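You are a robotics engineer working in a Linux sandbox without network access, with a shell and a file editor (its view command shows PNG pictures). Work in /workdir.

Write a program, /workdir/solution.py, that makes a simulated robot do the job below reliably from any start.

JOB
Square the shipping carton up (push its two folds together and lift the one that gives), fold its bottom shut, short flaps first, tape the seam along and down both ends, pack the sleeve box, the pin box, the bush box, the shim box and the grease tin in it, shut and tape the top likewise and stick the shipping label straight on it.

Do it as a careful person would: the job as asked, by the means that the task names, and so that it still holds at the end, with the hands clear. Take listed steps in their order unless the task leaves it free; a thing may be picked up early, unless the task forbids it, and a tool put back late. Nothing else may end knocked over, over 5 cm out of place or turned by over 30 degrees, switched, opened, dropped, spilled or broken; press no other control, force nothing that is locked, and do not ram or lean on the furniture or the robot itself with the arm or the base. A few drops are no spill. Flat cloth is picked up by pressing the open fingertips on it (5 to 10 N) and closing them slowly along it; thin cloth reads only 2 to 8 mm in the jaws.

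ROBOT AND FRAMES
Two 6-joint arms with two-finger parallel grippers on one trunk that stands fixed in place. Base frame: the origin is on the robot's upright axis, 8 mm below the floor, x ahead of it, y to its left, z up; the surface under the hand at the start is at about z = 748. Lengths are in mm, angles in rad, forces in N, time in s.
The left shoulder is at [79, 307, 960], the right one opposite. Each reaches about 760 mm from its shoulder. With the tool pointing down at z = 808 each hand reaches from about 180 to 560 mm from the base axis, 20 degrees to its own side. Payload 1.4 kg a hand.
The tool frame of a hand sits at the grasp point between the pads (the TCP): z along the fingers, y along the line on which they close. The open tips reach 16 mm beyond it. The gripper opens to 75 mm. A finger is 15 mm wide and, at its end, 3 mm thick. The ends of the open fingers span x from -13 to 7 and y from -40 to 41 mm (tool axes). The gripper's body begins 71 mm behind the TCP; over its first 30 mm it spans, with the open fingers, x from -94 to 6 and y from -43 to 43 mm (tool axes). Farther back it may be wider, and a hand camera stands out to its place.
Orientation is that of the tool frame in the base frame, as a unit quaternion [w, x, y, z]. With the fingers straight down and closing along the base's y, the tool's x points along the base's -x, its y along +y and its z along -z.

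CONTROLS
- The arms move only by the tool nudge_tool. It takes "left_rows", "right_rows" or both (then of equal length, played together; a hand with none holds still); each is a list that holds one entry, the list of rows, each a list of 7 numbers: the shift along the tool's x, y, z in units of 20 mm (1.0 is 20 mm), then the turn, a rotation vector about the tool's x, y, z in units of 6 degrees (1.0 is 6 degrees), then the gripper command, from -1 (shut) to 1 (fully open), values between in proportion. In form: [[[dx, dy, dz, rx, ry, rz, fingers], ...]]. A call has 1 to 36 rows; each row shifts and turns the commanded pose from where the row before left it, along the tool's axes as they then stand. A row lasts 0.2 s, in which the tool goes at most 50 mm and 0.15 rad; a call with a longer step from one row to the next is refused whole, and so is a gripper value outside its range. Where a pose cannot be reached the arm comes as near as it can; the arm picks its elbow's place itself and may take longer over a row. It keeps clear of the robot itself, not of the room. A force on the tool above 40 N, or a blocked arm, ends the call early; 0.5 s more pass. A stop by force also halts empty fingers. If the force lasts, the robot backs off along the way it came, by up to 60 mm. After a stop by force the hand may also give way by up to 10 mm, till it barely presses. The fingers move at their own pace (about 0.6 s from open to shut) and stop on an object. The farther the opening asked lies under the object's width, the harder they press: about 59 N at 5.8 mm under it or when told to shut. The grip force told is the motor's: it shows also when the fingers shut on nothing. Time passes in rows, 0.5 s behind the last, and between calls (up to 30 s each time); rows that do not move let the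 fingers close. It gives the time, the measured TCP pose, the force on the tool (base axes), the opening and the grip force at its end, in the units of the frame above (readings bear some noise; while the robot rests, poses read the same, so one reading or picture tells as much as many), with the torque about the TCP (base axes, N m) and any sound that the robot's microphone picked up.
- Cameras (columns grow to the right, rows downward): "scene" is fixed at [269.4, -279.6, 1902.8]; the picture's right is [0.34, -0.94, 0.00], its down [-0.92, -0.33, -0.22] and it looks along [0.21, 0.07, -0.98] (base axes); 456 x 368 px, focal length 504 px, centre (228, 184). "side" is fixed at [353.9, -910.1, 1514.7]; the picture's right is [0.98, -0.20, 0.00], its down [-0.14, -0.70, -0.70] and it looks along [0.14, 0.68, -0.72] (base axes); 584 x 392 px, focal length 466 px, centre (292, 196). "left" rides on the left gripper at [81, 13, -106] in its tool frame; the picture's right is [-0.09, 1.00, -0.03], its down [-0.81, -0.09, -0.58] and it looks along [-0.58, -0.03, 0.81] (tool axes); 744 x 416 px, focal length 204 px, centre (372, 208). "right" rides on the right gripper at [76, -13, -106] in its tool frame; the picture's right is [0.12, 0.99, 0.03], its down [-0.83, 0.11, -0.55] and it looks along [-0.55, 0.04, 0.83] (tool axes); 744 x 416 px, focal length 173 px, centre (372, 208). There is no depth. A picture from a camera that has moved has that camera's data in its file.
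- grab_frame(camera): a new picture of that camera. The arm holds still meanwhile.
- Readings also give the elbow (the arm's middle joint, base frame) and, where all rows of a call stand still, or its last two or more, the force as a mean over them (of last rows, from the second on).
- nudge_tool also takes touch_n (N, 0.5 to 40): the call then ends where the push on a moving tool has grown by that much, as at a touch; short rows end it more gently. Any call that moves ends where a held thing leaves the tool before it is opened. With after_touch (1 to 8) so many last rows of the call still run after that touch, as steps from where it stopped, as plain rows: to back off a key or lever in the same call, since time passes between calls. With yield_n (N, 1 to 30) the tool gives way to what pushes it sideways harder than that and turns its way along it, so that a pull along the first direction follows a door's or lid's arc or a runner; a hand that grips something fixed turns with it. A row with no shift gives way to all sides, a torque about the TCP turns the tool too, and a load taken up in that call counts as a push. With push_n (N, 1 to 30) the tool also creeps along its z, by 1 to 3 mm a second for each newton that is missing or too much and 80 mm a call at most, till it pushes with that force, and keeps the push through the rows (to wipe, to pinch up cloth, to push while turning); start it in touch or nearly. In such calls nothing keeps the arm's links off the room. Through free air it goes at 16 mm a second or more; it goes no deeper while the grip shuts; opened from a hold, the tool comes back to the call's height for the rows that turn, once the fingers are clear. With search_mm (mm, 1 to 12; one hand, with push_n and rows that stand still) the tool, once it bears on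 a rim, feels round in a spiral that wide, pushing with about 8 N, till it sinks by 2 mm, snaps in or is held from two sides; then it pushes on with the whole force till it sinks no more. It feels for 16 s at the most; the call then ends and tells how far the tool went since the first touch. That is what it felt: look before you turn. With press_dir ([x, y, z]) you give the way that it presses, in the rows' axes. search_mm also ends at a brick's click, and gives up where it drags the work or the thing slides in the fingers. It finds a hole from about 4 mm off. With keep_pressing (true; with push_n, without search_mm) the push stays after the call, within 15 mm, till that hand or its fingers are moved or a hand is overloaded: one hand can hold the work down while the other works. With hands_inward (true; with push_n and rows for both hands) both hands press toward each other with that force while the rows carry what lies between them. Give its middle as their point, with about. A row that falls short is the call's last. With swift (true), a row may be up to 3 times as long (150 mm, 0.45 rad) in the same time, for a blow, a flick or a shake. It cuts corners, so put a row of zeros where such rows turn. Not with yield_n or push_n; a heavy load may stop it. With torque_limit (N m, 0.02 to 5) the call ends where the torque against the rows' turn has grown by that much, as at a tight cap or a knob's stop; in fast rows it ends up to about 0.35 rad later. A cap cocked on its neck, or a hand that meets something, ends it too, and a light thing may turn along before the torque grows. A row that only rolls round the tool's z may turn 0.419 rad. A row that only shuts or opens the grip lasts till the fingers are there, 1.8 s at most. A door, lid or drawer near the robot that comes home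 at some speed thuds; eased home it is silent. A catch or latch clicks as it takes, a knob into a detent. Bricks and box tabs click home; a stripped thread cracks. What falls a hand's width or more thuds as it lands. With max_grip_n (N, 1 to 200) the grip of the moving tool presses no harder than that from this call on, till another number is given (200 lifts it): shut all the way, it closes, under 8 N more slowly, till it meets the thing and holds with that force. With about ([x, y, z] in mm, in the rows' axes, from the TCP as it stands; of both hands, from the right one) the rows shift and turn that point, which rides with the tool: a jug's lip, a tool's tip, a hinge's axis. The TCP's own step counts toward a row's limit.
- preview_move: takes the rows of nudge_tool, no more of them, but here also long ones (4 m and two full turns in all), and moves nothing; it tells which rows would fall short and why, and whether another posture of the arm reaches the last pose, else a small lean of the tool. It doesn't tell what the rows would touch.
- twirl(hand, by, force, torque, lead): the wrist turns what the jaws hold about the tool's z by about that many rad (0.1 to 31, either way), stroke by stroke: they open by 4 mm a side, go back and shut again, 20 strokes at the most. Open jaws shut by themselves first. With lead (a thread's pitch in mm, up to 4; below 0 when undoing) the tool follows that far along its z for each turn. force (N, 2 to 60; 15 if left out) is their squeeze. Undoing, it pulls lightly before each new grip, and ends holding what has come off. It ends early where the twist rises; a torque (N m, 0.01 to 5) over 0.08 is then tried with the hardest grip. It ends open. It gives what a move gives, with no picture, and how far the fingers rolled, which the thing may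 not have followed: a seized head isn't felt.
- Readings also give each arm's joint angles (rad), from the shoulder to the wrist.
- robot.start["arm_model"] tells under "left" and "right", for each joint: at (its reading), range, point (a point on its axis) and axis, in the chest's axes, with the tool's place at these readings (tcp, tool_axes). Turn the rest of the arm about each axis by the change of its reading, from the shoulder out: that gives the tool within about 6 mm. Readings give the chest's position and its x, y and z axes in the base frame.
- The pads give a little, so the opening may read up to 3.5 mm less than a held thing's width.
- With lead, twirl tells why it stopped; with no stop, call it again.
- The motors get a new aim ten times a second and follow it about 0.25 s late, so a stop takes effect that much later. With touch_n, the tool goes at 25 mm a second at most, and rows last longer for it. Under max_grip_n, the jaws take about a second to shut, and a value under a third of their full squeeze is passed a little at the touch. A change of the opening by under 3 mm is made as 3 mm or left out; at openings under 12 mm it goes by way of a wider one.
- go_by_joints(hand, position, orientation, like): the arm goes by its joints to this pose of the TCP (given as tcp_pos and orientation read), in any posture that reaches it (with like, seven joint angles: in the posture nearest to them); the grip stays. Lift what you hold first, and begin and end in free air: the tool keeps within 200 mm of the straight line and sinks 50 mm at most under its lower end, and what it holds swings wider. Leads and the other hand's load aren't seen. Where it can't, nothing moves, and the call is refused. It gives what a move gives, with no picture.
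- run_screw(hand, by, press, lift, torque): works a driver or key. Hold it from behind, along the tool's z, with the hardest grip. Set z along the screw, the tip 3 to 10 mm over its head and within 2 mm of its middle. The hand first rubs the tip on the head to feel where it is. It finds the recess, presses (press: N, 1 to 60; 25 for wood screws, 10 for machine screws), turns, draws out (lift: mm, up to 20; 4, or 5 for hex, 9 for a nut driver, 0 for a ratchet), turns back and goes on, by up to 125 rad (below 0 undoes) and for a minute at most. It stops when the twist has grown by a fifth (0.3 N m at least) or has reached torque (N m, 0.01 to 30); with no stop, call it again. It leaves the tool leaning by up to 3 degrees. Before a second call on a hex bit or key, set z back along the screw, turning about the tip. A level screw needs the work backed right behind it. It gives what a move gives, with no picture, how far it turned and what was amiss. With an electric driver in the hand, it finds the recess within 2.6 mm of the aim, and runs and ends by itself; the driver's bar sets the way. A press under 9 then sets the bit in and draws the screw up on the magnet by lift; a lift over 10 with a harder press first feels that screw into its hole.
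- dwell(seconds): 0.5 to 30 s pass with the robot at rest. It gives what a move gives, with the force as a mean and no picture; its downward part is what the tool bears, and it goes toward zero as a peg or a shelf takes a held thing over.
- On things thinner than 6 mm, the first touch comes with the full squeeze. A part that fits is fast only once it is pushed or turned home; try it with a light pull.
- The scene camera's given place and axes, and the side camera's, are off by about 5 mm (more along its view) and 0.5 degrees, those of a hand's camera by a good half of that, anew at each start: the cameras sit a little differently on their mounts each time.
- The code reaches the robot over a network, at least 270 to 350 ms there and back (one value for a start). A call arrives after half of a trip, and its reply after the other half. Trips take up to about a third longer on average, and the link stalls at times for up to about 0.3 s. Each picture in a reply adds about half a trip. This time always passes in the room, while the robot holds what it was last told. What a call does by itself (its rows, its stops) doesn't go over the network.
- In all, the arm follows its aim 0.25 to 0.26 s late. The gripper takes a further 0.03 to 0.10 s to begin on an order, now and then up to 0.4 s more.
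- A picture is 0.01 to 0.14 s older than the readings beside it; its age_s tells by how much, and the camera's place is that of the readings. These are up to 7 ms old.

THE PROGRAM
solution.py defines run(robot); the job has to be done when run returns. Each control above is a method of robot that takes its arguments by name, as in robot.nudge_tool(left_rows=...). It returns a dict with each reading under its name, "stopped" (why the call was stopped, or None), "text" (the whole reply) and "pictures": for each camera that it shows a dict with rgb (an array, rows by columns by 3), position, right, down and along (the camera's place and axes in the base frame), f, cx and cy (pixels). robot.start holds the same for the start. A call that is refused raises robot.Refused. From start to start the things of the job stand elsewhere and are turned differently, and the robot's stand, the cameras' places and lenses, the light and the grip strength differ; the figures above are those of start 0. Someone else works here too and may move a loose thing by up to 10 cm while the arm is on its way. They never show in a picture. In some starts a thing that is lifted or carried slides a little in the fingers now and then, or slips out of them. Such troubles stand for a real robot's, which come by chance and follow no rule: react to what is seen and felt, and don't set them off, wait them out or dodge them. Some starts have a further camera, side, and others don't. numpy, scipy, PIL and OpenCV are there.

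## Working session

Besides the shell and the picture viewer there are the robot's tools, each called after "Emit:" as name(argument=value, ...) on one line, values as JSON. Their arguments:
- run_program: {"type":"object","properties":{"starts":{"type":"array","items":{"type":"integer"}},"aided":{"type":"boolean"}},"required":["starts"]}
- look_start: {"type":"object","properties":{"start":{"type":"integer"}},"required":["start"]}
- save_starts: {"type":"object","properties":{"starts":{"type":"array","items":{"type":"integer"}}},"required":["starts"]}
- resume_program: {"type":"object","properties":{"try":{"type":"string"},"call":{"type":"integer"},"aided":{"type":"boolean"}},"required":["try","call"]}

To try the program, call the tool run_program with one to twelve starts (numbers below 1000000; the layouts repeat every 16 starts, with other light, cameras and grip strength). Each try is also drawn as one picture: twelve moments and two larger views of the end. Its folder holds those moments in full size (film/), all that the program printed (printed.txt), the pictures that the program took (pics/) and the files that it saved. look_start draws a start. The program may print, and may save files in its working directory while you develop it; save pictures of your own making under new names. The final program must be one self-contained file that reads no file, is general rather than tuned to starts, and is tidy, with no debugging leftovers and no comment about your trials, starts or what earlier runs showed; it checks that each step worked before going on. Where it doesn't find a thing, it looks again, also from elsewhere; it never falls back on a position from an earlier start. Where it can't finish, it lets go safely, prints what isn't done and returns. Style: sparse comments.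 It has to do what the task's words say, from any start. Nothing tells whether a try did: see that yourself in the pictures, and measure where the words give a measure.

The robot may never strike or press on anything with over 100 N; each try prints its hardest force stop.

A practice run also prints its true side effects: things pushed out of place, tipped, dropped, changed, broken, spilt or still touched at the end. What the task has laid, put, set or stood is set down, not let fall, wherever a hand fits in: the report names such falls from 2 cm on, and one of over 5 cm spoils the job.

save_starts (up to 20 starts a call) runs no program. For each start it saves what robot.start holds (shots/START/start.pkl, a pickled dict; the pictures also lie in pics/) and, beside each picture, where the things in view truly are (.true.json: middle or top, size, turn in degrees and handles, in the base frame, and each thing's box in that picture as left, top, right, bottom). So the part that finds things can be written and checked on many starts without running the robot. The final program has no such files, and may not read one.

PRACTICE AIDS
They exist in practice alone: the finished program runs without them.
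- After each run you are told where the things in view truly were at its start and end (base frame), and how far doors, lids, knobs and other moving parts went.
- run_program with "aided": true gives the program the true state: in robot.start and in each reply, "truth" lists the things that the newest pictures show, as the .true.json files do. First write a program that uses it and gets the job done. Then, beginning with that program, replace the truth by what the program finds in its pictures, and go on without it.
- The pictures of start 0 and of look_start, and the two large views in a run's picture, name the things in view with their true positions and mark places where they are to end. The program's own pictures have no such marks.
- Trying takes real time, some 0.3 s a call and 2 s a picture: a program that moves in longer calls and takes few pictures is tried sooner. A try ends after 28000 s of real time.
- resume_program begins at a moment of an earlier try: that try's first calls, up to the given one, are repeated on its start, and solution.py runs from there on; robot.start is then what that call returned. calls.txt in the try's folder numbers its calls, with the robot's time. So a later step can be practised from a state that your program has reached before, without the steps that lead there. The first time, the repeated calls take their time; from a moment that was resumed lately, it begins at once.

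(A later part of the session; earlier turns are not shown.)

```bash
cd /workdir && sed -n 520,700p src/job.py; cat src/main.py; cat src/handle.py
```

```text
        for along, force in ((105, 5), (112, 4), (119, 3), (126, 2)):
            self.go(right, roller(along, 12, 55, -force * EZ), speed=20, spin=0.2, rest=1)
            tell(along)
        error *= 0
        self.go(right, roller(134, -12, 55), speed=25, rest=1)
        self.settle(right, within=3)
        tell("off")
        self.go(right, roller(126, -12, 55), speed=25)
        roll(126, -12, 55, -5 * pull)
        roll(126, -32, 55, -5 * pull)
        roll(126, low - 6, 55, -5 * pull)
        self.go(right, roller(135, low - 6, 45), roller(170, low, 20), roller(240, low, 10), speed=60, spin=0.3, rest=1)
        tell("cut")
        self.go(left, at(push=NO_PUSH), steady(40, *style[3:]))
        right.edge, left.idle = FINGER_EDGE, True
        if 11 * "rip" + "snap" not in "".join(self.heard) or self.heard[-1] != "snap":
            raise Missed("the tape has not run out whole")
        carton.flaps = flaps

    @persistent
    def take_gun(self, gun):
        self.fetch(gun, lambda heading: WORK, (180, 180), self.reserved)
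        self.right.idle = True

    @persistent
    def stick(self, label):
        """Lays the label along the front flap, free end first, and presses it on."""
        left, right, carton = self.left, self.right, self.carton
        blocks = carton.bodies()
        goal, u = carton.p + 50 * EZ - 34 * carton.R[:, 2], carton.seam

        def grasp(along, tilt, lean, roll):
            return hand(along, tilt, lean, math.copysign(90, roll))

        def pinch(back, up, opening, *style):
            return tip_at(label.p - (42 + back) * label.R[:, 1] + (75 + up) * EZ, grasp(label.R[:, 1], *style), opening)

        def lay(angle, opening, back, _, *style):
            point = goal + (57 - back - 101 * math.cos(angle * DEG)) * u + 101 * math.sin(angle * DEG) * EZ
            return tip_at(point, grasp(u, 62, *style), opening)

        def dab(along, up, heading, tilt, roll):
            return tip_at(goal + along * u + up * EZ, hand(level(heading), tilt, 0, roll))

        def plan(*style):
            yield 1 - abs(style[1]) / 60
            for back, up in ((35, 0), (0, 0), (20, 100)):
                yield blocks, {"left": pinch(back, up, 30, *style[:3])}
            yield blocks, {"left": lay(50, 0, 0, *style[:3])}
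            for along in (45, 0):
                yield blocks, {"right": dab(along, 2, *style[3:]), "left": lay(4, 0, 0, *style[:3])}

        def press(along):
            self.go(right, at(push=NO_PUSH), at(right.aim[0] + 12 * EZ), dab(along, 12, *style[3:]), dab(along, 0, *style[3:]),
                    at(push=-8 * EZ), speed=40, rest=3)

        style = self.arrange(plan, (60, -25, -1, 0, 0, -90), (90, 25, 1.1, 120, 35, 90), "stick the label on")
        self.travel(left, *pinch(30, 70, 30, *style[:3]))
        self.confirm(left, label)
        self.go(left, pinch(35, 0, 30, *style[:3]), rest=1)
        self.settle(left)
        self.go(left, pinch(0, 0, 30, *style[:3]), speed=40, rest=1)
        self.settle(left)
        self.grip(left, 0)
        self.go(left, *[pinch(back, up, 0, *style[:3]) for back, up in ((0, 15), (5, 35), (15, 70), (20, 110))], speed=40, rest=1)
        bare = evidence([self.view("left")], label.top(), DARK, PALE | TABLE).mean()
        note("  bare", round(bare, 2), left.gap)
        if bare < 0:
            raise Missed("the label has not come off the feeder")
        left.carried = placed(np.c_[np.linspace((0, 20, -12), (0, 85, -45), 3), np.full(3, 38)], TIP, left.aim[1].T @ label.R)
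        self.travel(left, *shifted(lay(50, 0, 0, *style[:3]), 45 * EZ))
        left.unload()
        self.settle(left)
        snap("left", tag="label")
        self.go(left, *[lay(a, 0, 0, *style[:3]) for a in (50, 40, 30, 20, 10, 4)], speed=35, rest=1)
        self.settle(left)
        self.travel(right, *dab(45, 25, *style[3:]))
        self.settle(right)
        for along in (45, 22, 0):
            press(along)
        self.go(left, lay(7, 10, 0, *style[:3]), rest=3)
        self.go(left, lay(7, 10, 40, *style[:3]), speed=30, rest=1)
        self.withdraw(left)
        for along in (-22, -45):
            press(along)
        self.go(right, at(push=NO_PUSH), dab(-45, 60, *style[3:]))
        right.idle = True
        stuck = label.moved(goal, frame(EZ, carton.ahead))
        stuck.looks = [label.looks[0] + 25 * EZ]
        seen = stuck.track(self.look_at(goal, 260))
        note("label", round(seen, 2), (stuck.p - goal) @ stuck.R, round(stuck.R[:, 0] @ u / DEG, 1))
        if seen < 0.3 or abs(stuck.R[:, 0] @ u) > 8 * DEG:
            raise Failure("the label does not lie straight on the carton")

    def stick_label(self):
        self.locate(self.label)
        self.stick(self.label)

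    def lay_out(self):
        """Decides where the carton is to be folded and taped, and clears that part of the table."""
        self.home = copy.copy(self.gun)
        far = max(0, 77 - self.bench.inland(vec(400, -170, 0)))
        self.spot = vec(420 + far, far - 185, 6 - far / 8)
        self.tape_spot = vec(452 + far / 2, min(-215, self.label.p[1] - 205), 40)
        ghost = Carton(self.carton.p, self.carton.R, 90)
        ghost.flaps[0] = 90 * DEG
        self.spot += self.site(ghost.placed(*self.spot, self.rig.table, 270), Packer.turn_for_tape, (-25, -55, -6), (25, 10, 6), 0.25)
        self.reserved = [block(vec(0, -440, self.rig.table), 800 * EX, 560 * EY, 100 * EZ)]
        self.clear(cubes(ghost.placed(*self.spot, self.rig.table, 270).solid() + (0, 0, 0, 55)), self.gun)

    def stand_up(self, turned=0):
        spot = self.spot + (0, 0, turned)
        for _ in attempts(lambda: not self.carton.lying, "the carton does not stand up"):
            self.tip_up(*spot)
        self.shift(*spot, 35)

    def turn_for_tape(self):
        self.shift(*self.tape_spot)

    @persistent
    def seal(self, gun, put_away):
        carton = self.carton
        if self.right.load:
            self.set_aside(gun)
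            self.watch()
        with contextlib.suppress(NoRoom):
            self.turn_for_tape()
        self.take_gun(gun)
        ajar = copy.deepcopy(carton)
        self.tape()
        put_away(gun)
        self.watch(ajar, flaps=0.1)
        if carton.flaps[carton.upper, ::2].min() < 75 * DEG:
            raise Missed("the tape does not hold")

    def seal_bottom(self):
        self.seal(self.gun, self.set_aside)

    def seal_top(self):
        self.seal(self.gun, self.return_gun)

    def turn_over(self):
        spot = vec(max(440, self.spot[0]), -200, 8)
        spot += self.site(self.carton.placed(*spot, self.rig.table), Packer.lay_over, (-25, -110, -10), (40, 50, 12))
        for _ in attempts(lambda: self.carton.lying, "the carton does not turn over"):
            self.shift(*spot)
            self.lay_over()
        self.stand_up(12)

    def return_gun(self, gun):
        home = self.home
        try:
            for _ in attempts(lambda: not self.right.load and np.abs(gun.solid() - home.solid()).max() < 40, "it slips"):
                self.put_back(gun, home)
                self.locate(gun)
        except Failure as trouble:
            print(f"The tape gun is not back in its place: {trouble}.")
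            if self.right.load:
                self.set_aside(gun)
def run(robot):
    packer = Packer(robot)
    steps = [("finding the things", packer.survey), ("clearing a place", packer.lay_out),
             ("squaring the carton", packer.square), ("standing it up", packer.stand_up),
             ("folding the bottom", packer.shut), ("taping the bottom", packer.seal_bottom),
             ("turning it over", packer.turn_over), ("packing", packer.pack), ("folding the top", packer.shut),
             ("taping the top", packer.seal_top), ("labelling", packer.stick_label)]
    for k, (_, step) in enumerate(steps):
        try:
            step()
        except (Failure, robot.Refused) as trouble:
            print(f"Stopped because {trouble}. Not done: {', '.join(name for name, _ in steps[k:])}.")
            break
    packer.let_go()
def persistent(step):
    """Repeats a step with a thing that was moved or has slipped."""
    def repeat(self, thing, *arguments, **options):
        for left in range(4, -1, -1):
            try:
                return step(self, thing, *arguments, **options)
            except Missed as trouble:
                note("MISSED", trouble)
                self.recover(thing)
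                if not left:
                    raise Failure(trouble)
    return repeat


def cubes(balls):
    return list(balls[:, None, :3] + (2 * CORNERS - 1) * balls[:, None, 3:])


class Handler(Observer):
    reserved, rehearsing = (), False

    def fixtures(self):
        return [*self.bench.bodies(), *self.leaflet.bodies(), *self.label.bodies()]

    def arrange(self, plan, low, high, what, path=(), least=0.0):
        """Chooses the style of a plan, and moves things aside that cramp it or lie in the carton's path."""
        if self.rehearsing:
            raise Rehearsal(plan, low, high)
        self.clear(path)
        found = self.search(plan, low, high, self.obstacles(self.carton), (0.7, 0.5, 0.35))
        if found[0] < 0.5:
            free = self.search(plan, low, high, self.fixtures())
            if free[0] >= least and (free[0] > found[0] + 0.15 or found[0] < least):
                self.clear([*path, *cubes(np.vstack([self.swept(plan(*free[1:]), side) for side in SIGN]))])
                found = free
        return self.adopt(plan, found, what, least)

    def site(self, carton, step, low, high, enough=0.55):
        """The least shift and turn (degrees) of an imagined carton that gives a step room."""
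        ghost, fixtures, solid = copy.copy(self), self.fixtures(), carton.solid()
        ghost.carton, ghost.rehearsing = carton, True
        try:
            step(ghost)
        except Rehearsal as rehearsal:
            plan, *ranges = rehearsal.args

        def elsewhere(x, y, yaw, *style):
            R = turn(yaw * DEG * EZ)
            p = carton.p + (x, y, 0) - R @ carton.p
            yield 0.8 - math.hypot(x, y, 4 * yaw) / 500
            if x or y:
                yield (Room(fixtures[1:]).distance(placed(solid, p, R)) - 5) / 15
                yield (self.bench.inland(p + R @ carton.p) - 84) / 15
            for step in plan(*style):
                if isinstance(step, tuple):
                    step = p + step[0] @ R.T, {side: (p + R @ pose[0], R @ pose[1], *pose[2:]) for side, pose in step[1].items()}
                yield step

        if self.search(plan, *ranges, fixtures, (enough, enough))[0] >= enough:
            return np.zeros(3)
        found = self.search(elsewhere, (*low, *ranges[0]), (*high, *ranges[1]), fixtures, (0.5, 0.4, 0.3, 0.2))
        note("site", vec(*found[1:4]), round(found[0], 2))
        return vec(*found[1:4])

    def clear(self, blocks, spared=None, **options):
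        self.look_for_strays()
        for thing in self.loose():
            if len(blocks) and thing is not spared and Room(blocks).distance(thing.solid()) < 12:
                self.set_aside(thing, blocks, **options)

    def set_aside(self, thing, blocks=(), **options):
        zone = Room(blocks, self.reserved)
        self.carry(thing, lambda place: [(zone.distance(place.solid()) - 12) / 25], **options)

    def approach(self, arm, place, hold):
        for up in (50, 0):
            yield place.bodies()[1:], {arm.side: place.held(hold, place.wide, up)}

    def confirm(self, arm, thing):
        expected = thing.p
        seen = thing.track([self.view(arm.side)])
        note("  hover", round(seen, 2), thing.p - expected)
        if seen < 0.2 or np.linalg.norm(thing.p - expected) > 15:
            raise Missed(f"the {thing.name} has moved")

    def take(self, arm, thing, hold):
        self.travel(arm, *thing.held(hold, thing.wide, 50))
        self.confirm(arm, thing)
        self.go(arm, thing.held(hold, thing.wide, 24), speed=60, rest=1)
        self.settle(arm, within=2)
        if self.go(arm, thing.held(hold, thing.wide), speed=50, rest=1) or arm.p[2] > arm.aim[0][2] + 8:
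            raise Missed(f"the fingers do not get round the {thing.name}")
        note("  down", arm.p - arm.aim[0])
        self.settle(arm, within=2)
        self.grip(arm, 0, rest=6, max_grip_n=thing.grip)
        if abs(arm.gap - thing.width) > 7:
            raise Missed(f"the {thing.name} is not between the fingers")
        p, R = arm.aim
        arm.load, arm.hold, arm.burden = thing, hold, (thing.weight, (thing.bodies().mean((0, 1)) - p) @ R)
        arm.carried = placed(thing.balls, -hold[0] @ hold[1], hold[1].T)
        self.go(arm, at(p + 25 * EZ), speed=50, rest=1)
        note("  took", round(arm.gap - thing.width, 1), arm.p - arm.aim[0], inhand(arm))

    def check_hold(self, arm):
        arm.hold = arm.load.seat(self.view(arm.side), arm.p, arm.R, arm.hold)

    def put(self, arm, goal, opening):
        self.go(arm, goal.held(arm.hold, 0, 10), speed=60, rest=1)
        if arm.p[2] < arm.aim[0][2] + 14:
            self.settle(arm, within=2)
            self.go(arm, goal.held(arm.hold, 0, -2), speed=20)
        arm.load.p, arm.load.R = goal.p, goal.R
        arm.unload()
        self.go(arm, at(), rest=1)
        note("  put", arm.p - arm.aim[0])
        self.release(arm, opening)
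        self.go(arm, at(arm.aim[0] + 42 * EZ), speed=60)
        arm.idle = True

    def recover(self, thing):
        for arm in self.arms.values():
            if arm.load is thing and arm.gap < thing.width - 9:
                arm.unload()
                thing.p = vec(*arm.p[:2], self.rig.table)
            elif not arm.idle and not arm.load and arm.p[2] < self.rig.table + 55:
                self.release(arm, thing.wide)
                self.go(arm, at(arm.aim[0] + 45 * EZ), speed=60)
        for arm in self.arms.values():
            self.go(arm, at(push=NO_PUSH))
            arm.idle, arm.edge = True, FINGER_EDGE
        if thing not in (self.left.load, self.right.load):
            self.locate(thing)

    @persistent
    def carry(self, thing, wish, more=((), ()), near=None, leeway=(300, 480, 180), insist=True):
        """Moves a thing to a free place on the table at which the wish, a plan with more style, is comfortable."""
        self.look_for_strays()
        others, near = Room(self.obstacles(thing, self.bench)), near or thing

        def spot(x, y, yaw):
            return thing.moved(vec(near.p[0] + x, near.p[1] + y, self.rig.table), turn(yaw * DEG * EZ) @ near.R)

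        def pick(*grip):
            yield 0.92 - 0.65 * math.sqrt(abs(grip[2]) / thing.holds[1][2])
            if not arm.load:
                yield from self.approach(arm, thing, thing.hold(*grip))

        def plan(tilt, heading, lean, x, y, yaw, *style):
            goal = spot(x, y, yaw)
            yield 1.05 - math.hypot(x, y) / 1000
            yield (self.bench.inland(goal.bodies()).min() - 3) / 20
            yield (others.distance(goal.solid()) - 8) / 15
            yield from wish(goal, *style)
            yield from self.approach(arm, goal, arm.hold if arm.load else thing.hold(tilt, heading, lean))
            yield from pick(tilt, heading, lean)

        arms, reached = sorted(self.arms.values(), key=lambda arm: SIGN[arm.side] * (thing.p[1] + 120)), False
        for arm in [arm for arm in arms if arm.load is thing] or [arm for arm in arms if not arm.load]:
            low, high = (*thing.holds[0], *-vec(*leeway), *more[0]), (*thing.holds[1], *leeway, *more[1])
            carried, arm.carried = arm.carried, np.zeros((0, 4))
            found = self.search(pick, *thing.holds, self.obstacles(thing), (0.2, 0.2))
            if found[0] >= 0.2:
                reached, found = True, self.search(plan, low, high, self.obstacles(thing))
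            arm.carried = carried
            if reached and found[0] < 0.2: note("cannot", thing.name + arm.side, round(found[0], 2))
            if found[0] >= 0.2:
                break
        else:
            if insist and not arm.load:
                self.clear(self.reserved if reached else cubes(thing.solid() + (0, 0, 0, 25)), thing, insist=False)
                return self.carry(thing, wish, more, near, leeway, False)
            raise NoRoom(f"there is no room to move the {thing.name}")
        style = self.adopt(plan, found, f"move the {thing.name}")
        goal = spot(*style[3:6])
        if not arm.load:
            self.take(arm, thing, thing.hold(*style[:3]))
        self.travel(arm, *goal.held(arm.hold, 0, 40))
        self.check_hold(arm)
        self.put(arm, goal, thing.wide)

    def fetch(self, thing, hold, headings, blocks=()):
        """Takes a thing with the right hand; where it lies awkwardly it is first moved, to beyond the blocks."""
        zone = Room(blocks, self.carton.bodies())

        def pick(place, heading):
            yield from self.approach(self.right, place, hold(heading))

        def wish(place, heading):
            yield (zone.distance(place.solid()) - 12) / 25
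            yield from pick(place, heading)

        plan, more = functools.partial(pick, thing), (headings[:1], headings[1:])
        for attempt in range(3):
            found = self.search(plan, *more, self.obstacles(thing))
            if found[0] > 0.15 or attempt == 2:
                break
            self.carry(thing, wish, more)
        heading, = self.adopt(plan, found, f"take the {thing.name}")
        self.take(self.right, thing, hold(heading))

    def put_back(self, thing, home):
        def wish(place, *grip):
            for end in (place, home):
                yield from self.approach(self.right, end, thing.hold(*grip))

        restore = functools.partial(self.carry, thing, lambda place: [], near=home, leeway=(12, 12, 7), insist=False)
        try:
            restore()
        except NoRoom:
            self.carry(thing, wish, thing.holds)
            restore()

    def let_go(self):
        """Sets down what is held and takes the hands away."""
        for arm in self.arms.values():
            self.go(arm, at(push=NO_PUSH))
            arm.idle, arm.edge = True, FINGER_EDGE
        for arm in self.arms.values():
            with contextlib.suppress(Failure):
                if arm.load:
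                    self.set_aside(arm.load)
            with contextlib.suppress(Failure):
                if self.standing:
                    self.withdraw(arm)
```

```bash
cd /workdir && cat src/plan.py src/motion.py
```

```text
FINGER = np.vstack([np.linspace((5.5, 1.5, 14, 1.5), (2, 5.5, -20, 5.5), 7), np.linspace((-1.5, 1.5, 14, 1.5), (-28, 5.5, -20, 5.5), 8),
                    np.linspace((-13, 5, -15, 5), (-22, 9, -40, 9), 3), np.linspace((0, 7, -30, 7), (-8, 16, -58, 16), 3),
                    np.linspace((-36, 7, -30, 7), (-45, 16, -58, 16), 3), [(-28, 16, -58, 16), (-62, 10, -54, 10), (-82, 10, -62, 10)]])
PALM = np.vstack([[(x, y, -81, 14) for x in np.linspace(-85, -4, 5) for y in np.linspace(-34, 34, 4)],
                  np.linspace((-44, 0, -105, 31), (-44, 0, -185, 33), 4), np.linspace((0, 0, -127, 13), (70, 0, -127, 13), 5)])


@functools.lru_cache
def hand_balls(opening):
    """The hand as balls (x, y, z, radius) in the tool's axes."""
    finger = FINGER + (0, opening / 2, 0, 0)
    return np.vstack([finger, finger * (1, -1, 1, 1), PALM, [(88, y, -120, 20) for y in (-14, 14)]])


def arm_balls(side, q):
    shoulder, elbow, wrist, hand = arm_points(side, q)
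    radial, pitch = vec(math.cos(q[0]), SIGN[side] * math.sin(q[0]), 0), q[1] + q[2]
    bow = elbow - 60 * (math.cos(pitch) * radial - math.sin(pitch) * EZ)
    motor = hand - 67 * (math.cos(pitch + q[3]) * radial - math.sin(pitch + q[3]) * EZ)
    shares = np.arange(7)[:, None] / 6
    points = np.vstack([shoulder + shares * (elbow - shoulder), bow + shares * (wrist - bow), (wrist + motor) / 2, motor,
                        (wrist + hand) / 2, (60, -300 * SIGN[side], 930)])
    return np.column_stack([points, [48] + [38] * 5 + [46] + [36] * 8 + [30, 36, 45]])


def placed(balls, p, R):
    return np.column_stack([p + balls[:, :3] @ R.T, balls[:, 3]])


class Room:
    """Blocks that the arms have to keep off."""

    def __init__(self, *groups):
        blocks = np.concatenate([np.reshape(blocks, (-1, 8, 3)) for blocks in groups])
        edges = (blocks[:, (4, 2, 1)] - blocks[:, :1]).swapaxes(0, 1)
        self.half = np.linalg.norm(edges, axis=2, keepdims=True) / 2
        self.axes = edges / self.half / 2
        self.middle = (self.axes * blocks[:, 0]).sum(2, keepdims=True) + self.half

    def distance(self, balls):
        return self.distances(balls).min()

    def distances(self, balls):
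        beyond = np.abs(self.axes @ balls[:, :3].T - self.middle) - self.half
        return (np.sqrt((np.maximum(beyond, 0) ** 2).sum(0)) + np.minimum(beyond.max(0), 0)).min(0) - balls[:, 3]


def ball_distance(a, b):
    return (cdist(a[:, :3], b[:, :3]) - a[:, 3:] - b[:, 3]).min()


LINK_ROOM = vec(0, 0, 0, 20)
STAND = Room([block(vec(-150, -460, 500), deep * EX, 920 * EY, high * EZ) for deep, high in ((280, 402), (297, 350))])


def self_distance(hand, links):
    """How far an arm stays from the stand and from its own shoulder."""
    return min(STAND.distance(hand) - 3, STAND.distance(links[7:-1]) - 28, ball_distance(hand, links[[0, 1, 2, 3, 4, -1]]) + 8)


class Planner(Body):
    def balls(self, arm, q, opening=None):
        own = np.vstack([hand_balls(arm.opening if opening is None else opening), arm.carried])
        return placed(own, *self.rig.tool(arm.side, q, weight=USUAL_WEIGHT)), arm_balls(arm.side, q)

    def partner(self, arm):
        return self.left if arm is self.right else self.right

    def judge(self, arm, blocks, opening=None):
        """A function that tells how far a posture stays from the blocks, the stand and the other arm."""
        room, partner = Room(blocks), self.partner(arm)
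        hand2, links2 = self.balls(partner, partner.wanted)
        others = np.vstack([hand2, links2 + LINK_ROOM])

        def clearance(q):
            hand, links = self.balls(arm, q, opening)
            return min(room.distance(np.vstack([hand, self.rig.forearm(arm.side, q)])), self_distance(hand, links),
                       ball_distance(np.vstack([hand, links + LINK_ROOM]), others))
        return clearance

    def comfort(self, blocks, poses, clutter, floor):
        """How freely the arms stand at these poses: 1 is ample, under 0 they touch something or fall short."""
        postures = {side: self.rig.posture(side, *pose[:2], exact=False) for side, pose in poses.items()}
        worst = min(map(margin, postures.values())) / 0.3
        if worst <= floor:
            return worst
        room, real, commanded = Room(blocks, clutter), [], []
        for side, q in postures.items():
            arm, (p, R, opening, push) = self.arms[side], at(*poses[side])
            own = np.vstack([hand_balls(opening), arm.carried])
            from_tips = np.linalg.norm((own[:, :3] - arm.edge[0]) @ (np.eye(3) - np.outer(*2 * arm.edge[1:])), axis=1)
            hand, links = placed(own, p, R), arm_balls(side, q)
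            worst = min(worst, (room.distances(hand) / np.clip(0.12 * from_tips, 1, 15))[from_tips > 14].min(),
                        room.distance(self.rig.forearm(side, q)) / 20, self_distance(hand, links) / 20)
            real.append(np.vstack([hand, links + LINK_ROOM]))
            if push is not None and push.any():
                strain = arm.strain(q, R, push)
                hand, links = placed(own, *forward(side, q + strain)), arm_balls(side, q + strain)
                worst = min(worst, margin(q + strain) / 0.15, self_distance(hand, links) / 20, 4.3 - 4 * np.abs(strain).max() / MOST_STRAIN)
                commanded.append(np.vstack([hand, links + LINK_ROOM]))
        if len(commanded) > 1 and self.right.load:
            worst = min(worst, (ball_distance(*commanded) - 8) / 20)
        return min(worst, ball_distance(*real) / 20) if len(real) > 1 else worst

    def search(self, plan, low, high, clutter, targets=(0.7, 0.5, 0.35, 0.25, 0.2)):
        """Varies the style of a plan, which yields blocks with poses or ratings, till it is comfortable."""
        clutter = np.array(clutter)

        def rate(style, bound):
            cost, worst = 0.0, 1.0
            for step in plan(*style):
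                if isinstance(step, tuple):
                    step = self.comfort(*step, clutter, 1 - (bound - cost) ** (1 / 8))
                cost, worst = cost + max(0, 1 - step) ** 8, min(worst, step)
                if cost >= 0.9999 * bound:
                    return math.inf, worst
            return cost, worst

        low, high, chance = vec(*low), vec(*high), np.random.default_rng(0)
        results, seeds, size = [], [(low + high) / 2], len(low)
        for enough in targets:
            lowest, stride = math.inf, None
            for attempt in range(len(seeds) + 60 * size):
                if attempt < len(seeds):
                    style = seeds[attempt]
                else:
                    if stride is None:
                        reach = min(attempt / 100 + 0.05, chance.choice([0.02, 0.06, 0.15, 0.5]))
                        stride = chance.normal(0, reach, size) * (chance.permutation(size) <= chance.integers(size))
                    style = np.clip(best + (high - low) * stride, low, high)
                cost, worst = rate(style, lowest)
                if cost < lowest:
                    best, lowest, value = style, cost, worst
                else:
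                    stride = None
                if value >= 0.9:
                    break
            results.append((value, *best))
            if max(results)[0] >= enough:
                break
            seeds = chance.uniform(low, high, (25 * size, size))
        return max(results)

    def swept(self, steps, side):
        """The balls of one arm at all poses of a plan."""
        poses = [step[1][side] for step in steps if isinstance(step, tuple) and side in step[1]]
        return np.vstack([np.zeros((0, 4))] + [part for p, R, opening, *_ in poses
                                               for part in self.balls(self.arms[side], self.rig.posture(side, p, R), opening)])

    def adopt(self, plan, found, what, least=0.1):
        """The style that was found for a plan. An idle arm makes way for it."""
        value, *style = found
        note(what, vec(*style), round(value, 2), explain(plan(*style), value))
        if value < least:
            raise NoRoom(f"there is no room to {what}")
        for arm in self.arms.values():
            other = self.swept(plan(*style), self.partner(arm).side)
            if arm.idle and len(other) and ball_distance(np.vstack(self.balls(arm, arm.wanted)), other) < 60:
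                self.withdraw(arm)
        return style

    def route(self, arm, goal, clearance, seed):
        """Postures that lead to the goal with ample clearance, or with less where there is no such way."""
        start, side, ample = arm.wanted, arm.side, 32
        ends = [(forward(side, q)[0], clearance(q) - 1.5) for q in (start, goal)]
        tightest = min(0.05, margin(start), margin(goal)) - 0.02

        def free(a, b):
            count = 2 + int(np.abs((b - a) * (500, 500, 400, 250, 180, 120)).max() / 14)
            for t in sorted(np.arange(1, count + 1) / count, key=lambda t: (t * 2.618) % 1):
                q = a + t * (b - a)
                p = forward(side, q)[0]
                needed = min(ample, *(room + 0.2 * np.linalg.norm(p - end) for end, room in ends))
                if margin(q) < tightest or q[1:4].sum() < 0.5 or clearance(q) < needed:
                    return False
            return True

        if free(start, goal):
            return [goal]
        chance = np.random.default_rng(seed)
        trees = [[(start, None)], [(goal, None)]]
        for attempt in range(3000):
            ample = max(15, 32 - attempt / 20)
            own, far = trees[attempt % 2], trees[1 - attempt % 2]
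            node = own[0 if attempt < 8 else chance.integers(len(own))]
            p, R = forward(side, node[0])
            wild = min(1, attempt // 2 / 12)
            lift = EZ * chance.uniform(1 - wild, 1) - R[:, 2] * chance.uniform(0, wild) + chance.normal(0, 0.4 * wild, 3)
            q = inverse(side, p + 90 * lift, R)
            if attempt > 100 and chance.random() < 0.5:
                q = node[0] + chance.normal((0, -0.15, 0, -0.1, 0, 0), 0.2)
            q = q + chance.uniform(0, wild) * (far[0][0] - q) * (chance.random(6) < 0.3)
            q = np.clip(q, LIMITS[:, 0] + (0.08, 0.08, 0.55, 0.08, 0.08, 0.08), LIMITS[:, 1] - 0.08)
            if not free(node[0], q):
                continue
            own.append((q, node))
            for target in sorted(far, key=lambda n: np.abs(n[0] - q).sum())[:2]:
                if free(q, target[0]):
                    halves = []
                    for link in (own[-1], target):
                        halves.append([])
                        while link:
                            halves[-1].append(link[0])
                            link = link[1]
                    path = halves[attempt % 2][::-1] + halves[1 - attempt % 2]
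                    for k in range(len(path) - 2, 0, -1):
                        if free(path[k - 1], path[k + 1]):
                            del path[k]
                    return path[1:]
        return None

    def travel(self, arm, p, R, opening=None, blocks=None):
        """Goes round everything to a pose."""
        goal, partner = self.rig.posture(arm.side, p, R), self.partner(arm)
        if margin(goal) < -0.02:
            raise Failure(f"the {arm.side} arm does not reach {p.round()}")
        arm.idle = False
        for attempt in range(3):
            gap = ball_distance(np.vstack(self.balls(arm, goal)), np.vstack(self.balls(partner, partner.wanted)))
            if partner.idle and (attempt or gap < 50):
                self.withdraw(partner)
            clearance = self.judge(arm, self.obstacles() if blocks is None else blocks, opening)
            path = clearance(goal) > -6 and self.route(arm, goal, clearance, attempt)
            if path and not self.swing(**{arm.side: [(*self.rig.tool(arm.side, q), opening) for q in path]}):
                return
            note("travel again", arm.side, bool(path), round(clearance(arm.wanted)), round(clearance(goal)))
        raise Failure(f"the {arm.side} arm finds no free way to {p.round()}")

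    def withdraw(self, *arms):
        for arm in arms:
            s = SIGN[arm.side]
            home = vec(270, -430 * s, 1000)
            if np.linalg.norm(arm.aim[0] - home) > 20:
                self.travel(arm, home, turn(-0.45 * s * EZ) @ turn(2.9 * EY))
TIP = vec(2, 0, 15.5)
FINGER_EDGE = TIP, EY
NO_PUSH = np.zeros(3)
MOST_STRAIN = 0.37


class Arm:
    """One arm's wanted pose, and the command that gets the soft joints there against friction and load."""

    idle, edge, load = False, FINGER_EDGE, None

    def __init__(self, side, rig, reply):
        self.side, self.rig = side, rig
        self.read(reply)
        self.opening = self.gap
        self.unload()
        self.relax()

    @property
    def aim(self):
        return self.rig.tool(self.side, self.wanted)

    @property
    def p(self):
        return self.rig.tool(self.side, self.joints)[0]

    @property
    def R(self):
        return self.rig.tool(self.side, self.joints)[1]

    @property
    def tip(self):
        return self.p + self.R @ self.edge[0]

    def read(self, reply):
        self.joints = np.delete(vec(*reply[self.side + "_joint angles"]), 2)
        self.gap = reply[self.side + "_finger_gap"]
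        self.force = vec(*reply.get(self.side + "_mean force", reply[self.side + "_ft_force"]))

    def unload(self):
        self.load, self.burden, self.carried = None, (0.0, np.zeros(3)), np.zeros((0, 4))

    def relax(self):
        self.push = np.zeros(3)
        self.wanted = self.command = self.joints
        self.lead = np.zeros(6)

    def friction(self):
        load = np.abs(gravity(self.side, self.wanted))
        return (vec(5, 4, 4, 7, 7, 9) + vec(0, 1.9, 1.7, 5, 22, 0) * load) / 1000

    def step(self, p, R, opening, push):
        q = self.rig.posture(self.side, p, R)
        band = np.maximum(self.friction(), np.abs(self.lead) - 0.3 * np.abs(q - self.wanted))
        self.lead = np.clip(self.lead + 5 * (q - self.wanted), -band, band)
        ahead = WRIST_DELAY * (q - self.wanted)
        self.wanted, self.opening, self.push, self.idle = q, opening, push, False
        strain = self.strain(q, R, push)
        strain /= max(1, np.abs(strain).max() / MOST_STRAIN)
        return np.r_[np.clip(q + ahead + self.lead + strain, *(LIMITS + (0.02, -0.02)).T), opening]

    def strain(self, q, R, push):
        weight, centre = self.burden
        wrench = np.r_[push + weight * EZ, cross(R @ centre, weight * EZ) + cross(R @ self.edge[0], push)]
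        return wrench @ jacobian(self.side, q) / 1000 * (1 / STIFFNESS + GEAR_GIVE)

    def correct(self):
        miss = self.wanted - self.joints
        lead = np.where(miss * self.lead > 0, self.lead + miss, 0.7 * np.sign(miss) * self.friction())
        lead = np.sign(miss) * np.clip(np.abs(lead), 0.7 * self.friction(), 3 * self.friction() + 0.01)
        self.lead = np.where(np.abs(miss) > vec(2, 2, 2, 4, 4, 10) / 1000, lead, self.lead)

    def row(self, order):
        (p, R), (p2, R2) = forward(self.side, self.command), forward(self.side, order)
        return [*(R.T @ (p2 - p) / 20).tolist(), *(turn_of(R.T @ R2) / (6 * DEG)).tolist(),
                float(np.clip(order[6] / 37.5 - 1, -1, 1))]


class Body:
    def __init__(self, robot):
        self.robot, self.last, self.heard = robot, robot.start, []
        self.rig = Rig(robot.start)
        self.arms = {side: Arm(side, self.rig, robot.start) for side in SIGN}
        self.left, self.right = self.arms["left"], self.arms["right"]

    def play(self, tracks, **options):
        """Plays equally long lists of (position, rotation, opening, push); gives the reason of a stop."""
        arms = [self.arms[side] for side in tracks]
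        rows = []
        for steps in zip(*tracks.values()):
            orders = [arm.step(*step) for arm, step in zip(arms, steps)]
            whole = np.array([arm.row(order) for arm, order in zip(arms, orders)])
            size = np.linalg.norm(whole[:, :6].reshape(-1, 2, 3), axis=2) / (2.35, 1.35)
            for remaining in range(1 + int(size.max()), 0, -1):
                rows.append([])
                for arm, order in zip(arms, orders):
                    part = np.r_[arm.command + (order[:6] - arm.command) / remaining, order[6]]
                    rows[-1].append(arm.row(part))
                    arm.command = part[:6]
        for first in range(0, len(rows), 36):
            batch = zip(*rows[first:first + 36])
            self.last = self.robot.nudge_tool(**{side + "_rows": [list(own)] for side, own in zip(tracks, batch)},
                                              **options)
            self.heard += re.findall(r"\b(?:rip|snap)\b", self.last["text"])
            for arm in self.arms.values():
                arm.read(self.last)
            stop = self.last["stopped"] or "out of reach" * ("out of reach" in self.last["text"])
            if stop:
                self.anchor()
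            for arm in self.arms.values():
                if arm.load and arm.gap < arm.load.width - 9:
                    raise Missed(f"the {arm.load.name} has slipped out of the fingers")
            if stop:
                return stop

    def anchor(self):
        """Makes the commands known again after a call that was cut short."""
        for arm in self.arms.values():
            arm.relax()
            p, R = forward(arm.side, arm.command)
            with contextlib.suppress(self.robot.Refused):
                arm.read(self.robot.go_by_joints(hand=arm.side, position=p.tolist(), like=np.insert(arm.command, 2, 0).tolist(),
                                                 orientation=np.roll(Rotation.from_matrix(R).as_quat(), 1).tolist()))

    def move(self, speed=150, spin=0.6, rest=0, **request):
        """Goes straight through the waypoints given as left= and right=; see at()."""
        paths = {side: request.pop(side) for side in SIGN if side in request}
        paths = {side: [path] if isinstance(path, tuple) else path for side, path in paths.items()}
        tracks = {side: [] for side in paths}
        here = {side: (*self.arms[side].aim, self.arms[side].opening, self.arms[side].push) for side in paths}
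        for k in range(max(map(len, paths.values()))):
            goal = {side: [old if new is None else new for old, new in zip(here[side], at(*path[min(k, len(path) - 1)]))]
                    for side, path in paths.items()}
            twist = {side: turn_of(here[side][1].T @ goal[side][1]) for side in paths}
            seconds = max(max(np.linalg.norm(goal[s][0] - here[s][0]) / speed, np.linalg.norm(twist[s]) / spin,
                              np.linalg.norm(goal[s][3] - here[s][3]) / 20) for s in paths)
            count = max(1, math.ceil(seconds / 0.2 - 1e-6))
            for side in paths:
                (p, R, _, push), (p2, _, opening, push2) = here[side], goal[side]
                tracks[side] += [(p + t * (p2 - p), R @ turn(t * twist[side]), opening, push + t * (push2 - push))
                                 for t in np.arange(1, count + 1) / count]
            here = goal
        return self.play({side: track + track[-1:] * rest for side, track in tracks.items()}, **request)

    def go(self, arm, *path, **options):
        return self.move(**{arm.side: list(path)}, **options)

    def both(self, path, **options):
        return self.move(**{side: [poses[side] for poses in path] for side in SIGN}, **options)

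    def grip(self, arm, opening, **options):
        return self.go(arm, at(opening=opening), **options)

    def release(self, arm, opening):
        """Opens the fingers once the arm is slack, so that it does not spring."""
        for _ in range(2):
            if np.linalg.norm(arm.p - arm.aim[0]) > 7:
                self.go(arm, at(arm.p, arm.R), speed=60, rest=1)
        self.grip(arm, opening, max_grip_n=200)

    def settle(self, *arms, within=1.5, tries=4):
        for _ in range(tries):
            arms = [arm for arm in arms if np.linalg.norm(arm.p - arm.aim[0]) > within]
            if not arms:
                break
            for arm in arms:
                arm.correct()
            self.move(rest=1, **{arm.side: at() for arm in arms})

    def swing(self, **paths):
        """Goes through free air by these waypoints, with evenly turning joints."""
        tracks = {}
        for side, path in paths.items():
            q, opening, track = self.arms[side].wanted, self.arms[side].opening, []
            for point in [path] if isinstance(path, tuple) else path:
                p, R, new, _ = at(*point)
                opening = opening if new is None else new
                change = self.rig.posture(side, p, R) - q
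                twists = np.array([jacobian(side, q + t * change) @ change for t in (0, 0.5, 1)])
                count = 1 + int((np.linalg.norm(twists.reshape(3, 2, 3), axis=2) / (44, 0.13)).max())
                track += [(*self.rig.tool(side, q + t * change), opening, np.zeros(3))
                          for t in np.arange(1, count + 1) / count]
                q = q + change
            tracks[side] = track
        count = max(map(len, tracks.values())) + 2
        return self.play({side: track + track[-1:] * (count - len(track)) for side, track in tracks.items()})


def at(p=None, R=None, opening=None, push=None):
    """A waypoint: pose, opening (mm) and the force (N) to exert there. What is left out stays as it is."""
    return p, R, opening, push


def hand(ahead, tilt=0.0, lean=0.0, roll=0.0):
    """The tool pointing down, rolled, leant to the left and then tilted toward the level direction ahead (degrees)."""
    return frame(EZ, ahead) @ turn(-tilt * DEG * EY) @ turn(lean * DEG * EX) @ turn(math.pi * EY) @ turn(roll * DEG * EZ)


def tip_at(point, R, opening=0, tip=TIP):
    return point - R @ tip, R, opening


def shifted(pose, shift):
    return (pose[0] + shift, *pose[1:])


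def level(heading):
    return vec(math.cos(heading * DEG), math.sin(heading * DEG), 0)
```

```bash
cd /workdir && cat src/things.py | sed -n 1,281p
```

```text
CARD, LENGTH, WIDTH, FLAP, INSET = 3.7, 220.0, 150.0, 76.4, 3.0
HALF_HEIGHT = (48.1, 44.1, 48.1, 44.1)
CARTON_RIM = BROWN, ROOM


def panels(opening, flaps=np.zeros((2, 4))):
    """Walls and flaps, seen from the front wall's outer middle: x along it, y to the top, z to the back wall."""
    side = WIDTH * vec(math.cos(opening), 0, math.sin(opening))
    a, b = vec(-LENGTH / 2, 0, CARD), vec(LENGTH / 2, 0, CARD)
    creases = [a, b, b + side, a + side, a]
    bodies = []
    for k, half in enumerate(HALF_HEIGHT):
        run = creases[k + 1] - creases[k]
        along = unit(run)
        out = vec(along[2], 0, -along[0])
        bodies.append(block(creases[k] - half * EY, run, 2 * half * EY, CARD * out))
        for end, angles in zip((-EY, EY), flaps):
            c, s = math.cos(angles[k]), math.sin(angles[k])
            face = s * end + c * out
            bodies.append(block(creases[k] + INSET * along + half * end + CARD / 2 * (out - face),
                                run - 2 * INSET * along, FLAP * (c * end - s * out), CARD * face))
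    return np.array(bodies)


def flat_carton(x):
    return vec(x[0], x[1], 0) + panels(2 * DEG) @ turn(x[2] * EZ).T


def on_flap(hinge, angle, radius, off):
    (_, middle, out), c, s = hinge, math.cos(angle * DEG), math.sin(angle * DEG)
    return middle + radius * (c * EZ - s * out) + (CARD / 2 + off) * (s * EZ + c * out)


class Carton:
    """Its middle and axes (as in panels), its opening and its flaps: bottom, top by front, right, back, left."""

    def __init__(self, p, R, opening=2):
        self.p, self.R, self.opening, self.flaps = p, R, opening * DEG, np.zeros((2, 4))

    def bodies(self, opening=None, flaps=None):
        own = panels(self.opening if opening is None else opening, self.flaps if flaps is None else flaps)
        return self.p + (own - own[::3].mean((0, 1))) @ self.R.T

    def solid(self):
        bodies = self.bodies()
        return np.insert(np.linspace(bodies[:, :4:2], bodies[:, 4::2], 7).reshape(-1, 3), 3, 4, axis=1)

    def origin(self):
        return self.bodies()[0].mean(0) - CARD / 2 * self.R[:, 2]

    @property
    def lying(self):
        return abs(self.R[2, 1]) < 0.5

    @property
    def upper(self):
        return int(self.R[2, 1] > 0)

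    @property
    def seam(self):
        """The long direction, to the right."""
        return self.R[:, 0] * np.sign(-self.R[1, 0])

    @property
    def ahead(self):
        return cross(EZ, self.seam)

    def placed(self, x, y, heading, table, tip=0):
        """The same carton, tipped away (degrees) and set down elsewhere."""
        other = copy.copy(self)
        other.R = turn(self.turn_to(heading) * EZ) @ turn(-tip * DEG * self.seam) @ self.R
        other.p = vec(x, y, table + self.p[2] - other.bodies()[..., 2].min())
        return other

    def opened(self, degrees):
        other = copy.copy(self)
        other.opening = degrees * DEG
        other.p = self.p + self.origin() - other.origin()
        return other

    def turn_to(self, heading):
        return wrap(heading * DEG - math.atan2(self.ahead[1], self.ahead[0]))

    def hinge(self, toward):
        """The number of the upper flap that faces this way, its crease's point nearest the middle, and its normal."""
        walls = self.bodies()[::3]
        k = int(np.argmax((walls[:, 1] - walls[:, 0]) @ toward))
        out = unit(walls[k, 1] - walls[k, 0])
        return k, self.p + (walls[k].mean(0) - self.p) @ out * out + HALF_HEIGHT[k] * EZ, out

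    def cover(self, views, places, yaw=0.0):
        """From 1 where the views show card wherever the carton would be, with its middle at these places, to -1."""
        points = 0.92 * (self.solid()[:, :3] - self.p) @ turn(yaw * EZ).T
        found = evidence(views, places[..., None, :] + points, *CARTON_RIM, 2)
        return found.sum(-1) / (np.abs(found).sum(-1) + 10)

    def seek(self, views, reach=160):
        grid, yaws = level_grid(self.p, reach, 10), np.arange(-36, 37, 6) * DEG
        scores = np.array([self.cover(views, grid, yaw) for yaw in yaws])
        best = np.unravel_index(scores.argmax(), scores.shape)
        self.p, self.R = grid[best[1:]], turn(yaws[best[0]] * EZ) @ self.R

    def track(self, views, opening=0.05, flaps=0.0):
        def shape(x):
            bodies = (self.bodies(x[3], x[4:].reshape(2, 4)) - self.p) @ turn(x[2] * EZ).T
            return bodies + (x[0], x[1], -bodies[..., 2].min())

        guess = np.r_[self.p[:2], 0, self.opening, self.flaps.ravel()]
        spread = np.r_[15, 15, 0.15, opening, np.ravel(flaps + 0 * self.flaps)] + 1e-3
        x, seen = fit(views, shape, guess, spread, CARTON_RIM, (20, 14, 9, 6, 4, 2.5, 2.5))
        self.p = shape(x)[::3].mean((0, 1)) + views[0].rig.table * EZ
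        self.R, self.opening, self.flaps = turn(x[2] * EZ) @ self.R, x[3], x[4:].reshape(2, 4)
        return seen


def cuboid(x, y, z):
    low, high = np.transpose([x, y, z])
    return low + CORNERS * (high - low)


def cylinder(x, y, radius, z):
    angles = np.arange(20) * math.pi / 10
    return np.array([(x + radius * math.cos(a), y + radius * math.sin(a), end) for a in angles for end in z])


class Thing:
    """A rigid thing on the table. Its shape is what the arms keep off, its looks are what the cameras find."""

    grip, cell, ground, scale, guesses, astray = 200, 5, TABLE | BROWN, 1.0, 1, False

    def bodies(self):
        return self.p + self.scale * np.array(self.shape) @ self.R.T

    def solid(self):
        return placed(self.balls, self.p, self.R)

    def moved(self, p, R):
        other = copy.copy(self)
        other.p, other.R = p, R
        return other

    def held(self, hold, opening, up=0):
        return self.p + self.R @ hold[0] + up * EZ, self.R @ hold[1], opening

    def field(self, views, points):
        return evidence(views, points, self.colour, self.ground, 2)

    def seat(self, view, p, R, hold):
        """How the thing sits between the fingers of the tool at this pose."""
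        def slid(x):
            axes = hold[1] @ turn(x[2] * EY)
            return hold[0] + axes @ (x[0], 0, x[1]), axes

        def shape(x):
            point, axes = slid(x)
            return [p - view.rig.table * EZ + (self.scale * body - point) @ axes @ R.T for body in self.looks]

        x, seen = fit([view], shape, (0, 0, 0), (6, 6, self.play), (self.colour, self.ground | ROOM | PALE), (25, 18, 12, 7, 4, 3))
        note("  seat", x / (1, 1, DEG), round(seen, 2))
        return slid(x) if seen > 0.25 and (np.abs(x) > (3, 4, 2.5 * DEG)).any() else hold

    def top(self):
        low, high = self.looks[0].min(0), self.looks[0].max(0)
        return self.p + self.scale / 2 * (low + high + level_grid(EZ, 0.7, 0.14) * (high - low)) @ self.R.T

    def seek(self, views, centre, reach, allowed, yaws):
        """Takes the likeliest place within reach of a point, and tells how well it matches."""
        table = views[0].rig.table
        grid = level_grid(vec(*centre[:2], table + self.level), reach, self.cell)
        score, x, y, yaw = match(self.field(views, grid), grid, [self.scale * body for body in self.looks],
                                 yaws * DEG, allowed(grid))
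        self.p, self.R = vec(x, y, table), turn(yaw * EZ)
        return score

    def track(self, views, growth=0.0):
        """Refines the place by the outline, and tells which share of that is seen."""
        def shape(x):
            return [vec(x[0], x[1], 0) + x[3] * body @ (turn(x[2] * EZ) @ self.R).T for body in self.looks]

        x, seen = fit(views, shape, (*self.p[:2], 0, self.scale), (8, 8, 0.13, growth + 1e-4),
                      (self.colour, self.ground), (14, 10, 7, 5, 3.5, 2.5))
        self.p, self.R, self.scale = vec(x[0], x[1], views[0].rig.table), turn(x[2] * EZ) @ self.R, np.clip(x[3], 0.91, 1.09)
        return seen - 2 * abs(x[3] - self.scale)


class Bench(Thing):
    """The table, with the wall to its left."""

    name, colour, ground, level, cell, yaws = "table", TABLE, ROOM | DARK | PALE, 0, 15, range(-20, 21, 2)
    looks = [cuboid((-350, 350), (-700, 700), (-25, 0))]
    shape = looks + [cuboid((-1000, 350), (900, 1000), (0, 900))]

    def inland(self, points):
        return ((350, 700) - np.abs((points - self.p) @ self.R)[..., :2]).min(-1)


class Leaflet(Thing):
    name, colour, ground, level, cell, yaws = "leaflet", PALE, ROOM, 8, 10, range(-130, -49, 4)
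    looks = [block(vec(-213, 0, 0), 426 * EX, vec(0, 152, 264), vec(0, 2.6, -1.5))]
    shape = looks + [cuboid((-213, 213), (25, 400), (0, 40))]


class Label(Thing):
    """The label on its feeder; it stands out toward -y."""

    name, colour, ground, level, cell, yaws = "label", PALE, ROOM | BROWN | DARK, 75, 4, range(-150, -29, 6)
    looks = [cuboid((-38, 38), (-57, 57), (75, 75.5))]
    shape = [cuboid((-60, 60), (-33, 85), (0, 75)), cuboid((-38, 38), (-57, -30), (73, 77))]

    def field(self, views, points):
        return (super().field(views, points) + evidence(views, points - 65 * EZ, DARK, TABLE | BROWN | PALE, 0.5)) / 2


ROLLER, HANDLE = vec(141.5, -50.5, 29), vec(-50, -17.5, 24)


class Gun(Thing):
    name, colour, level, yaws, guesses, weight = "tape gun", RED | ORANGE | YELLOW, 29, range(-180, 180, 6), 6, 4.1
    width, wide, play, holds = 22, 60, 6 * DEG, ((20, -180, -32), (42, 180, 32))
    looks = [cuboid((-153, -27), (-28, -7), (10, 48)), cylinder(35, 7, 55, (4, 54)),
             block(vec(76, 43, 5), vec(66, -76, 0), vec(0.4, 0.3, 0), 48 * EZ)]
    shape = ([cuboid((-153, -18), (-29, -6), (0, 48)), cuboid((80, 154), (-62, -17), (0, 55))]
             + [vec(35, 7, 0) + cuboid((-55, 55), (-23, 23), (0, 57)) @ turn(a * DEG * EZ).T for a in (0, 45, 90, 135)])
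    balls = np.vstack([np.linspace((-140, -17, 29, 22), (-30, -17, 29, 22), 5),
                       [(*point, 18) for point in cylinder(35, 7, 38, (19, 40)).reshape(10, 4, 3)[:, :2].reshape(-1, 3)],
                       [(x, y, z, 10) for x, y in ((141.5, -50.5), (122, -34), (100, -25)) for z in (12, 29, 46)]])

    def track(self, views, *doubts):
        seen = super().track(views, *doubts)
        handle = self.p + np.linspace((-145, -17.5, 29), (-60, -17.5, 29), 12) @ self.R.T
        return seen * (1 + evidence(views, handle, RED | ORANGE, YELLOW | self.ground).mean()) / 2

    @staticmethod
    def hold(tilt, heading, lean=0):
        return HANDLE, hand(EX, tilt, lean, 180 * (heading > 0))


class Item(Thing):
    grip, level, cell, play, holds = 15, 15, 3, DEG, ((-20, -180, -14), (48, 180, 14))

    def __init__(self, name, size, hue, weight):
        self.name, self.usual_size, self.hue, self.weight, self.round = name, vec(*size), hue, weight, size[0] == size[1]
        self.colour, (self.yaws, self.guesses) = hue | PALE, ([0], 1) if self.round else (range(0, 180, 9), 4)
        self.shape = [(CORNERS - (0.5, 0.5, 0)) * size]
        self.looks = [cylinder(0, 0, size[0] / 2, (0, size[2]))] if self.round else self.shape

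    @property
    def size(self):
        return self.scale * self.usual_size

    @property
    def width(self):
        return self.size[1]

    @property
    def wide(self):
        return min(75, self.width + 22)

    @property
    def balls(self):
        radius = self.size[2] / 2
        grid = [np.linspace(-1, 1, 2 + int(length / 30)) * (length / 2 - 0.7 * radius) for length in self.size[:2]]
        return np.array([(x, y, radius, radius) for x in grid[0] for y in grid[1]])

    def field(self, views, points):
        body = evidence(views, points, self.colour, YELLOW | ORANGE | RED | BLUE | self.ground, 1.5)
        weight = np.maximum(body + 0.3, 0.01)
        tinted = cv2.blur(weight * evidence(views, points, self.hue, PALE), (15, 15)) / cv2.blur(weight, (15, 15))
        usual = 0.85 if self.round or self.hue == PALE else -0.15
        return np.minimum(body, 2.2 - 3 * np.abs(tinted - usual))

    def hold(self, tilt, heading, lean=0, offset=0):
        ahead = level(heading if self.round else 180 * (heading > 0))
        R = hand(ahead, tilt, lean)
        return (self.size[2] - 6 - abs(lean) / 5) * EZ + offset * (self.size[0] - self.size[1]) / 3.3 * ahead - R @ vec(-1, 0, 8), R


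def goods():
    return [Item("shim box", (60, 44, 26), BLUE, 0.7), Item("grease tin", (50, 50, 30), RED | ORANGE, 0.7),
            Item("sleeve box", (86, 52, 28), YELLOW, 2.0), Item("pin box", (86, 44, 28), ORANGE | RED, 2.0),
            Item("bush box", (66, 52, 32), PALE, 2.0)]
```

```bash
cd /workdir && ./lg 096 45 | cut -c1-200 | head -60
```

```text
#### 096_start45
  table [ 557.  -308.1    4.4] 0.41 0.62 1.000
  leaflet [ 621.6 -344.9  -94.4] 0.59 0.94 1.000
flat [ 302.2 -279.7  -86.3] 0.91 735.6
stayed 0.88 [-0.9  0.4  0.1]
  table [ 551.8 -320.7    3.1] 0.29 0.59 1.000
  leaflet [ 615.5 -351.   -95.9] 0.63 0.95 1.000
  label [502.7  -3.8 -99. ] 0.36 0.78 1.000
  guesses [[0.42, 0.0], [0.52, 0.02], [0.53, 0.53], [0.45, 0.54], [0.43, 0.0], [0.46, 0.18]]
  tape gun [ 453.2 -690.5  -13.3] 0.53 0.53 1.000
  shim box [382.8  51.  123.7] 0.70 0.91 0.944
  grease tin [376.9 137.6  -2.4] 0.62 0.93 1.019
  sleeve box [277.1 149.5  82.2] 0.30 0.74 0.951
  pin box [257.1  -9.8  53.4] 0.70 0.90 0.960
  bush box [288.  -85.5  18.5] 0.77 0.87 0.961
== prepare call 51 t 103 
move the pin box [-17.2 -15.5   0.  114.8 220.2 -54.7] 0.8 
  hover 1.0 [-0.8 -0.4  0. ]
  down [-0.6  0.8 -1.6]
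  took -0.5 [ 0.3  0.4 -0.8] [ 11.  -13.8   9.3] tilt 0
  seat [-0.1  1.7  0.4] 0.86
  put [-1.7  0.8  1.3]
move the bush box [ 10.2  94.4   0.5 -16.7 337.4 116.6] 0.71 
  hover 0.85 [-2.5  0.2  0. ]
  down [ 1.5  1.2 -1.4]
  took -0.3 [-0.3  1.2 -3.1] [18.3 -5.4 10.6] tilt 1
  seat [-0.   1.2  0. ] 0.16
  put [ 2.7 -2.9  1.3]
== lay_out call 82 t 185 
site [155.3  77.9   0. ] 0.09
slide the carton [15. 10.  0.] 1.0 
dragged [-22.1  -4.5  -3.8]
dragged [-0.4  1.8 -4.1]
dragged [-0.3  1.3 -4.3]
watch [ 455.  -276.6  742. ] [-7.4 -0. ] 2.0 2.0 [ 0.  0.  0. -0.] [0.99, 0.98] w=2.0 in [424, -206, 810, -84] tilt 0
site [4.9 0.6 0. ] -0.08
slide the carton [15. 10.  0.] 1.0 
dragged [-6.2  0.3 -3.6]
dragged [-4.  -1.1 -3.4]
dragged [-4.3 -0.3 -3.7]
watch [ 456.4 -276.7  742. ] [-3.5 -0.7] 0.0 2.0 [ 0.  0.  0. -0.] [1.01, 0.97] w=2.0 in [425, -206, 810, -84] tilt 0
site [ 3.5 -0.4  0. ] -0.1
slide the carton [15. 10.  0.] 1.0 
dragged [-4.6 -0.3 -3.3]
dragged [-4.2 -0.6 -3.6]
dragged [-3.3 -0.7 -3.4]
watch [ 457.1 -276.9  742. ] [-2.8  0.1] 0.0 2.0 [ 0.  0.  0. -0.] [0.98, 0.95] w=2.0 in [426, -206, 810, -84] tilt 0
square the carton [ 12.   30.  -15.9 -36.   41.1  -5.  -20. ] -0.18 0.30 1l J3 | 0.30 2l J3 | 0.30 3l J3
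FAIL square ['square:1562', 'push_over:1588', 'arrange:1316', 'adopt:756'] NoRoom('there is no room to square the carton')
== fail call 112 t 251 
```

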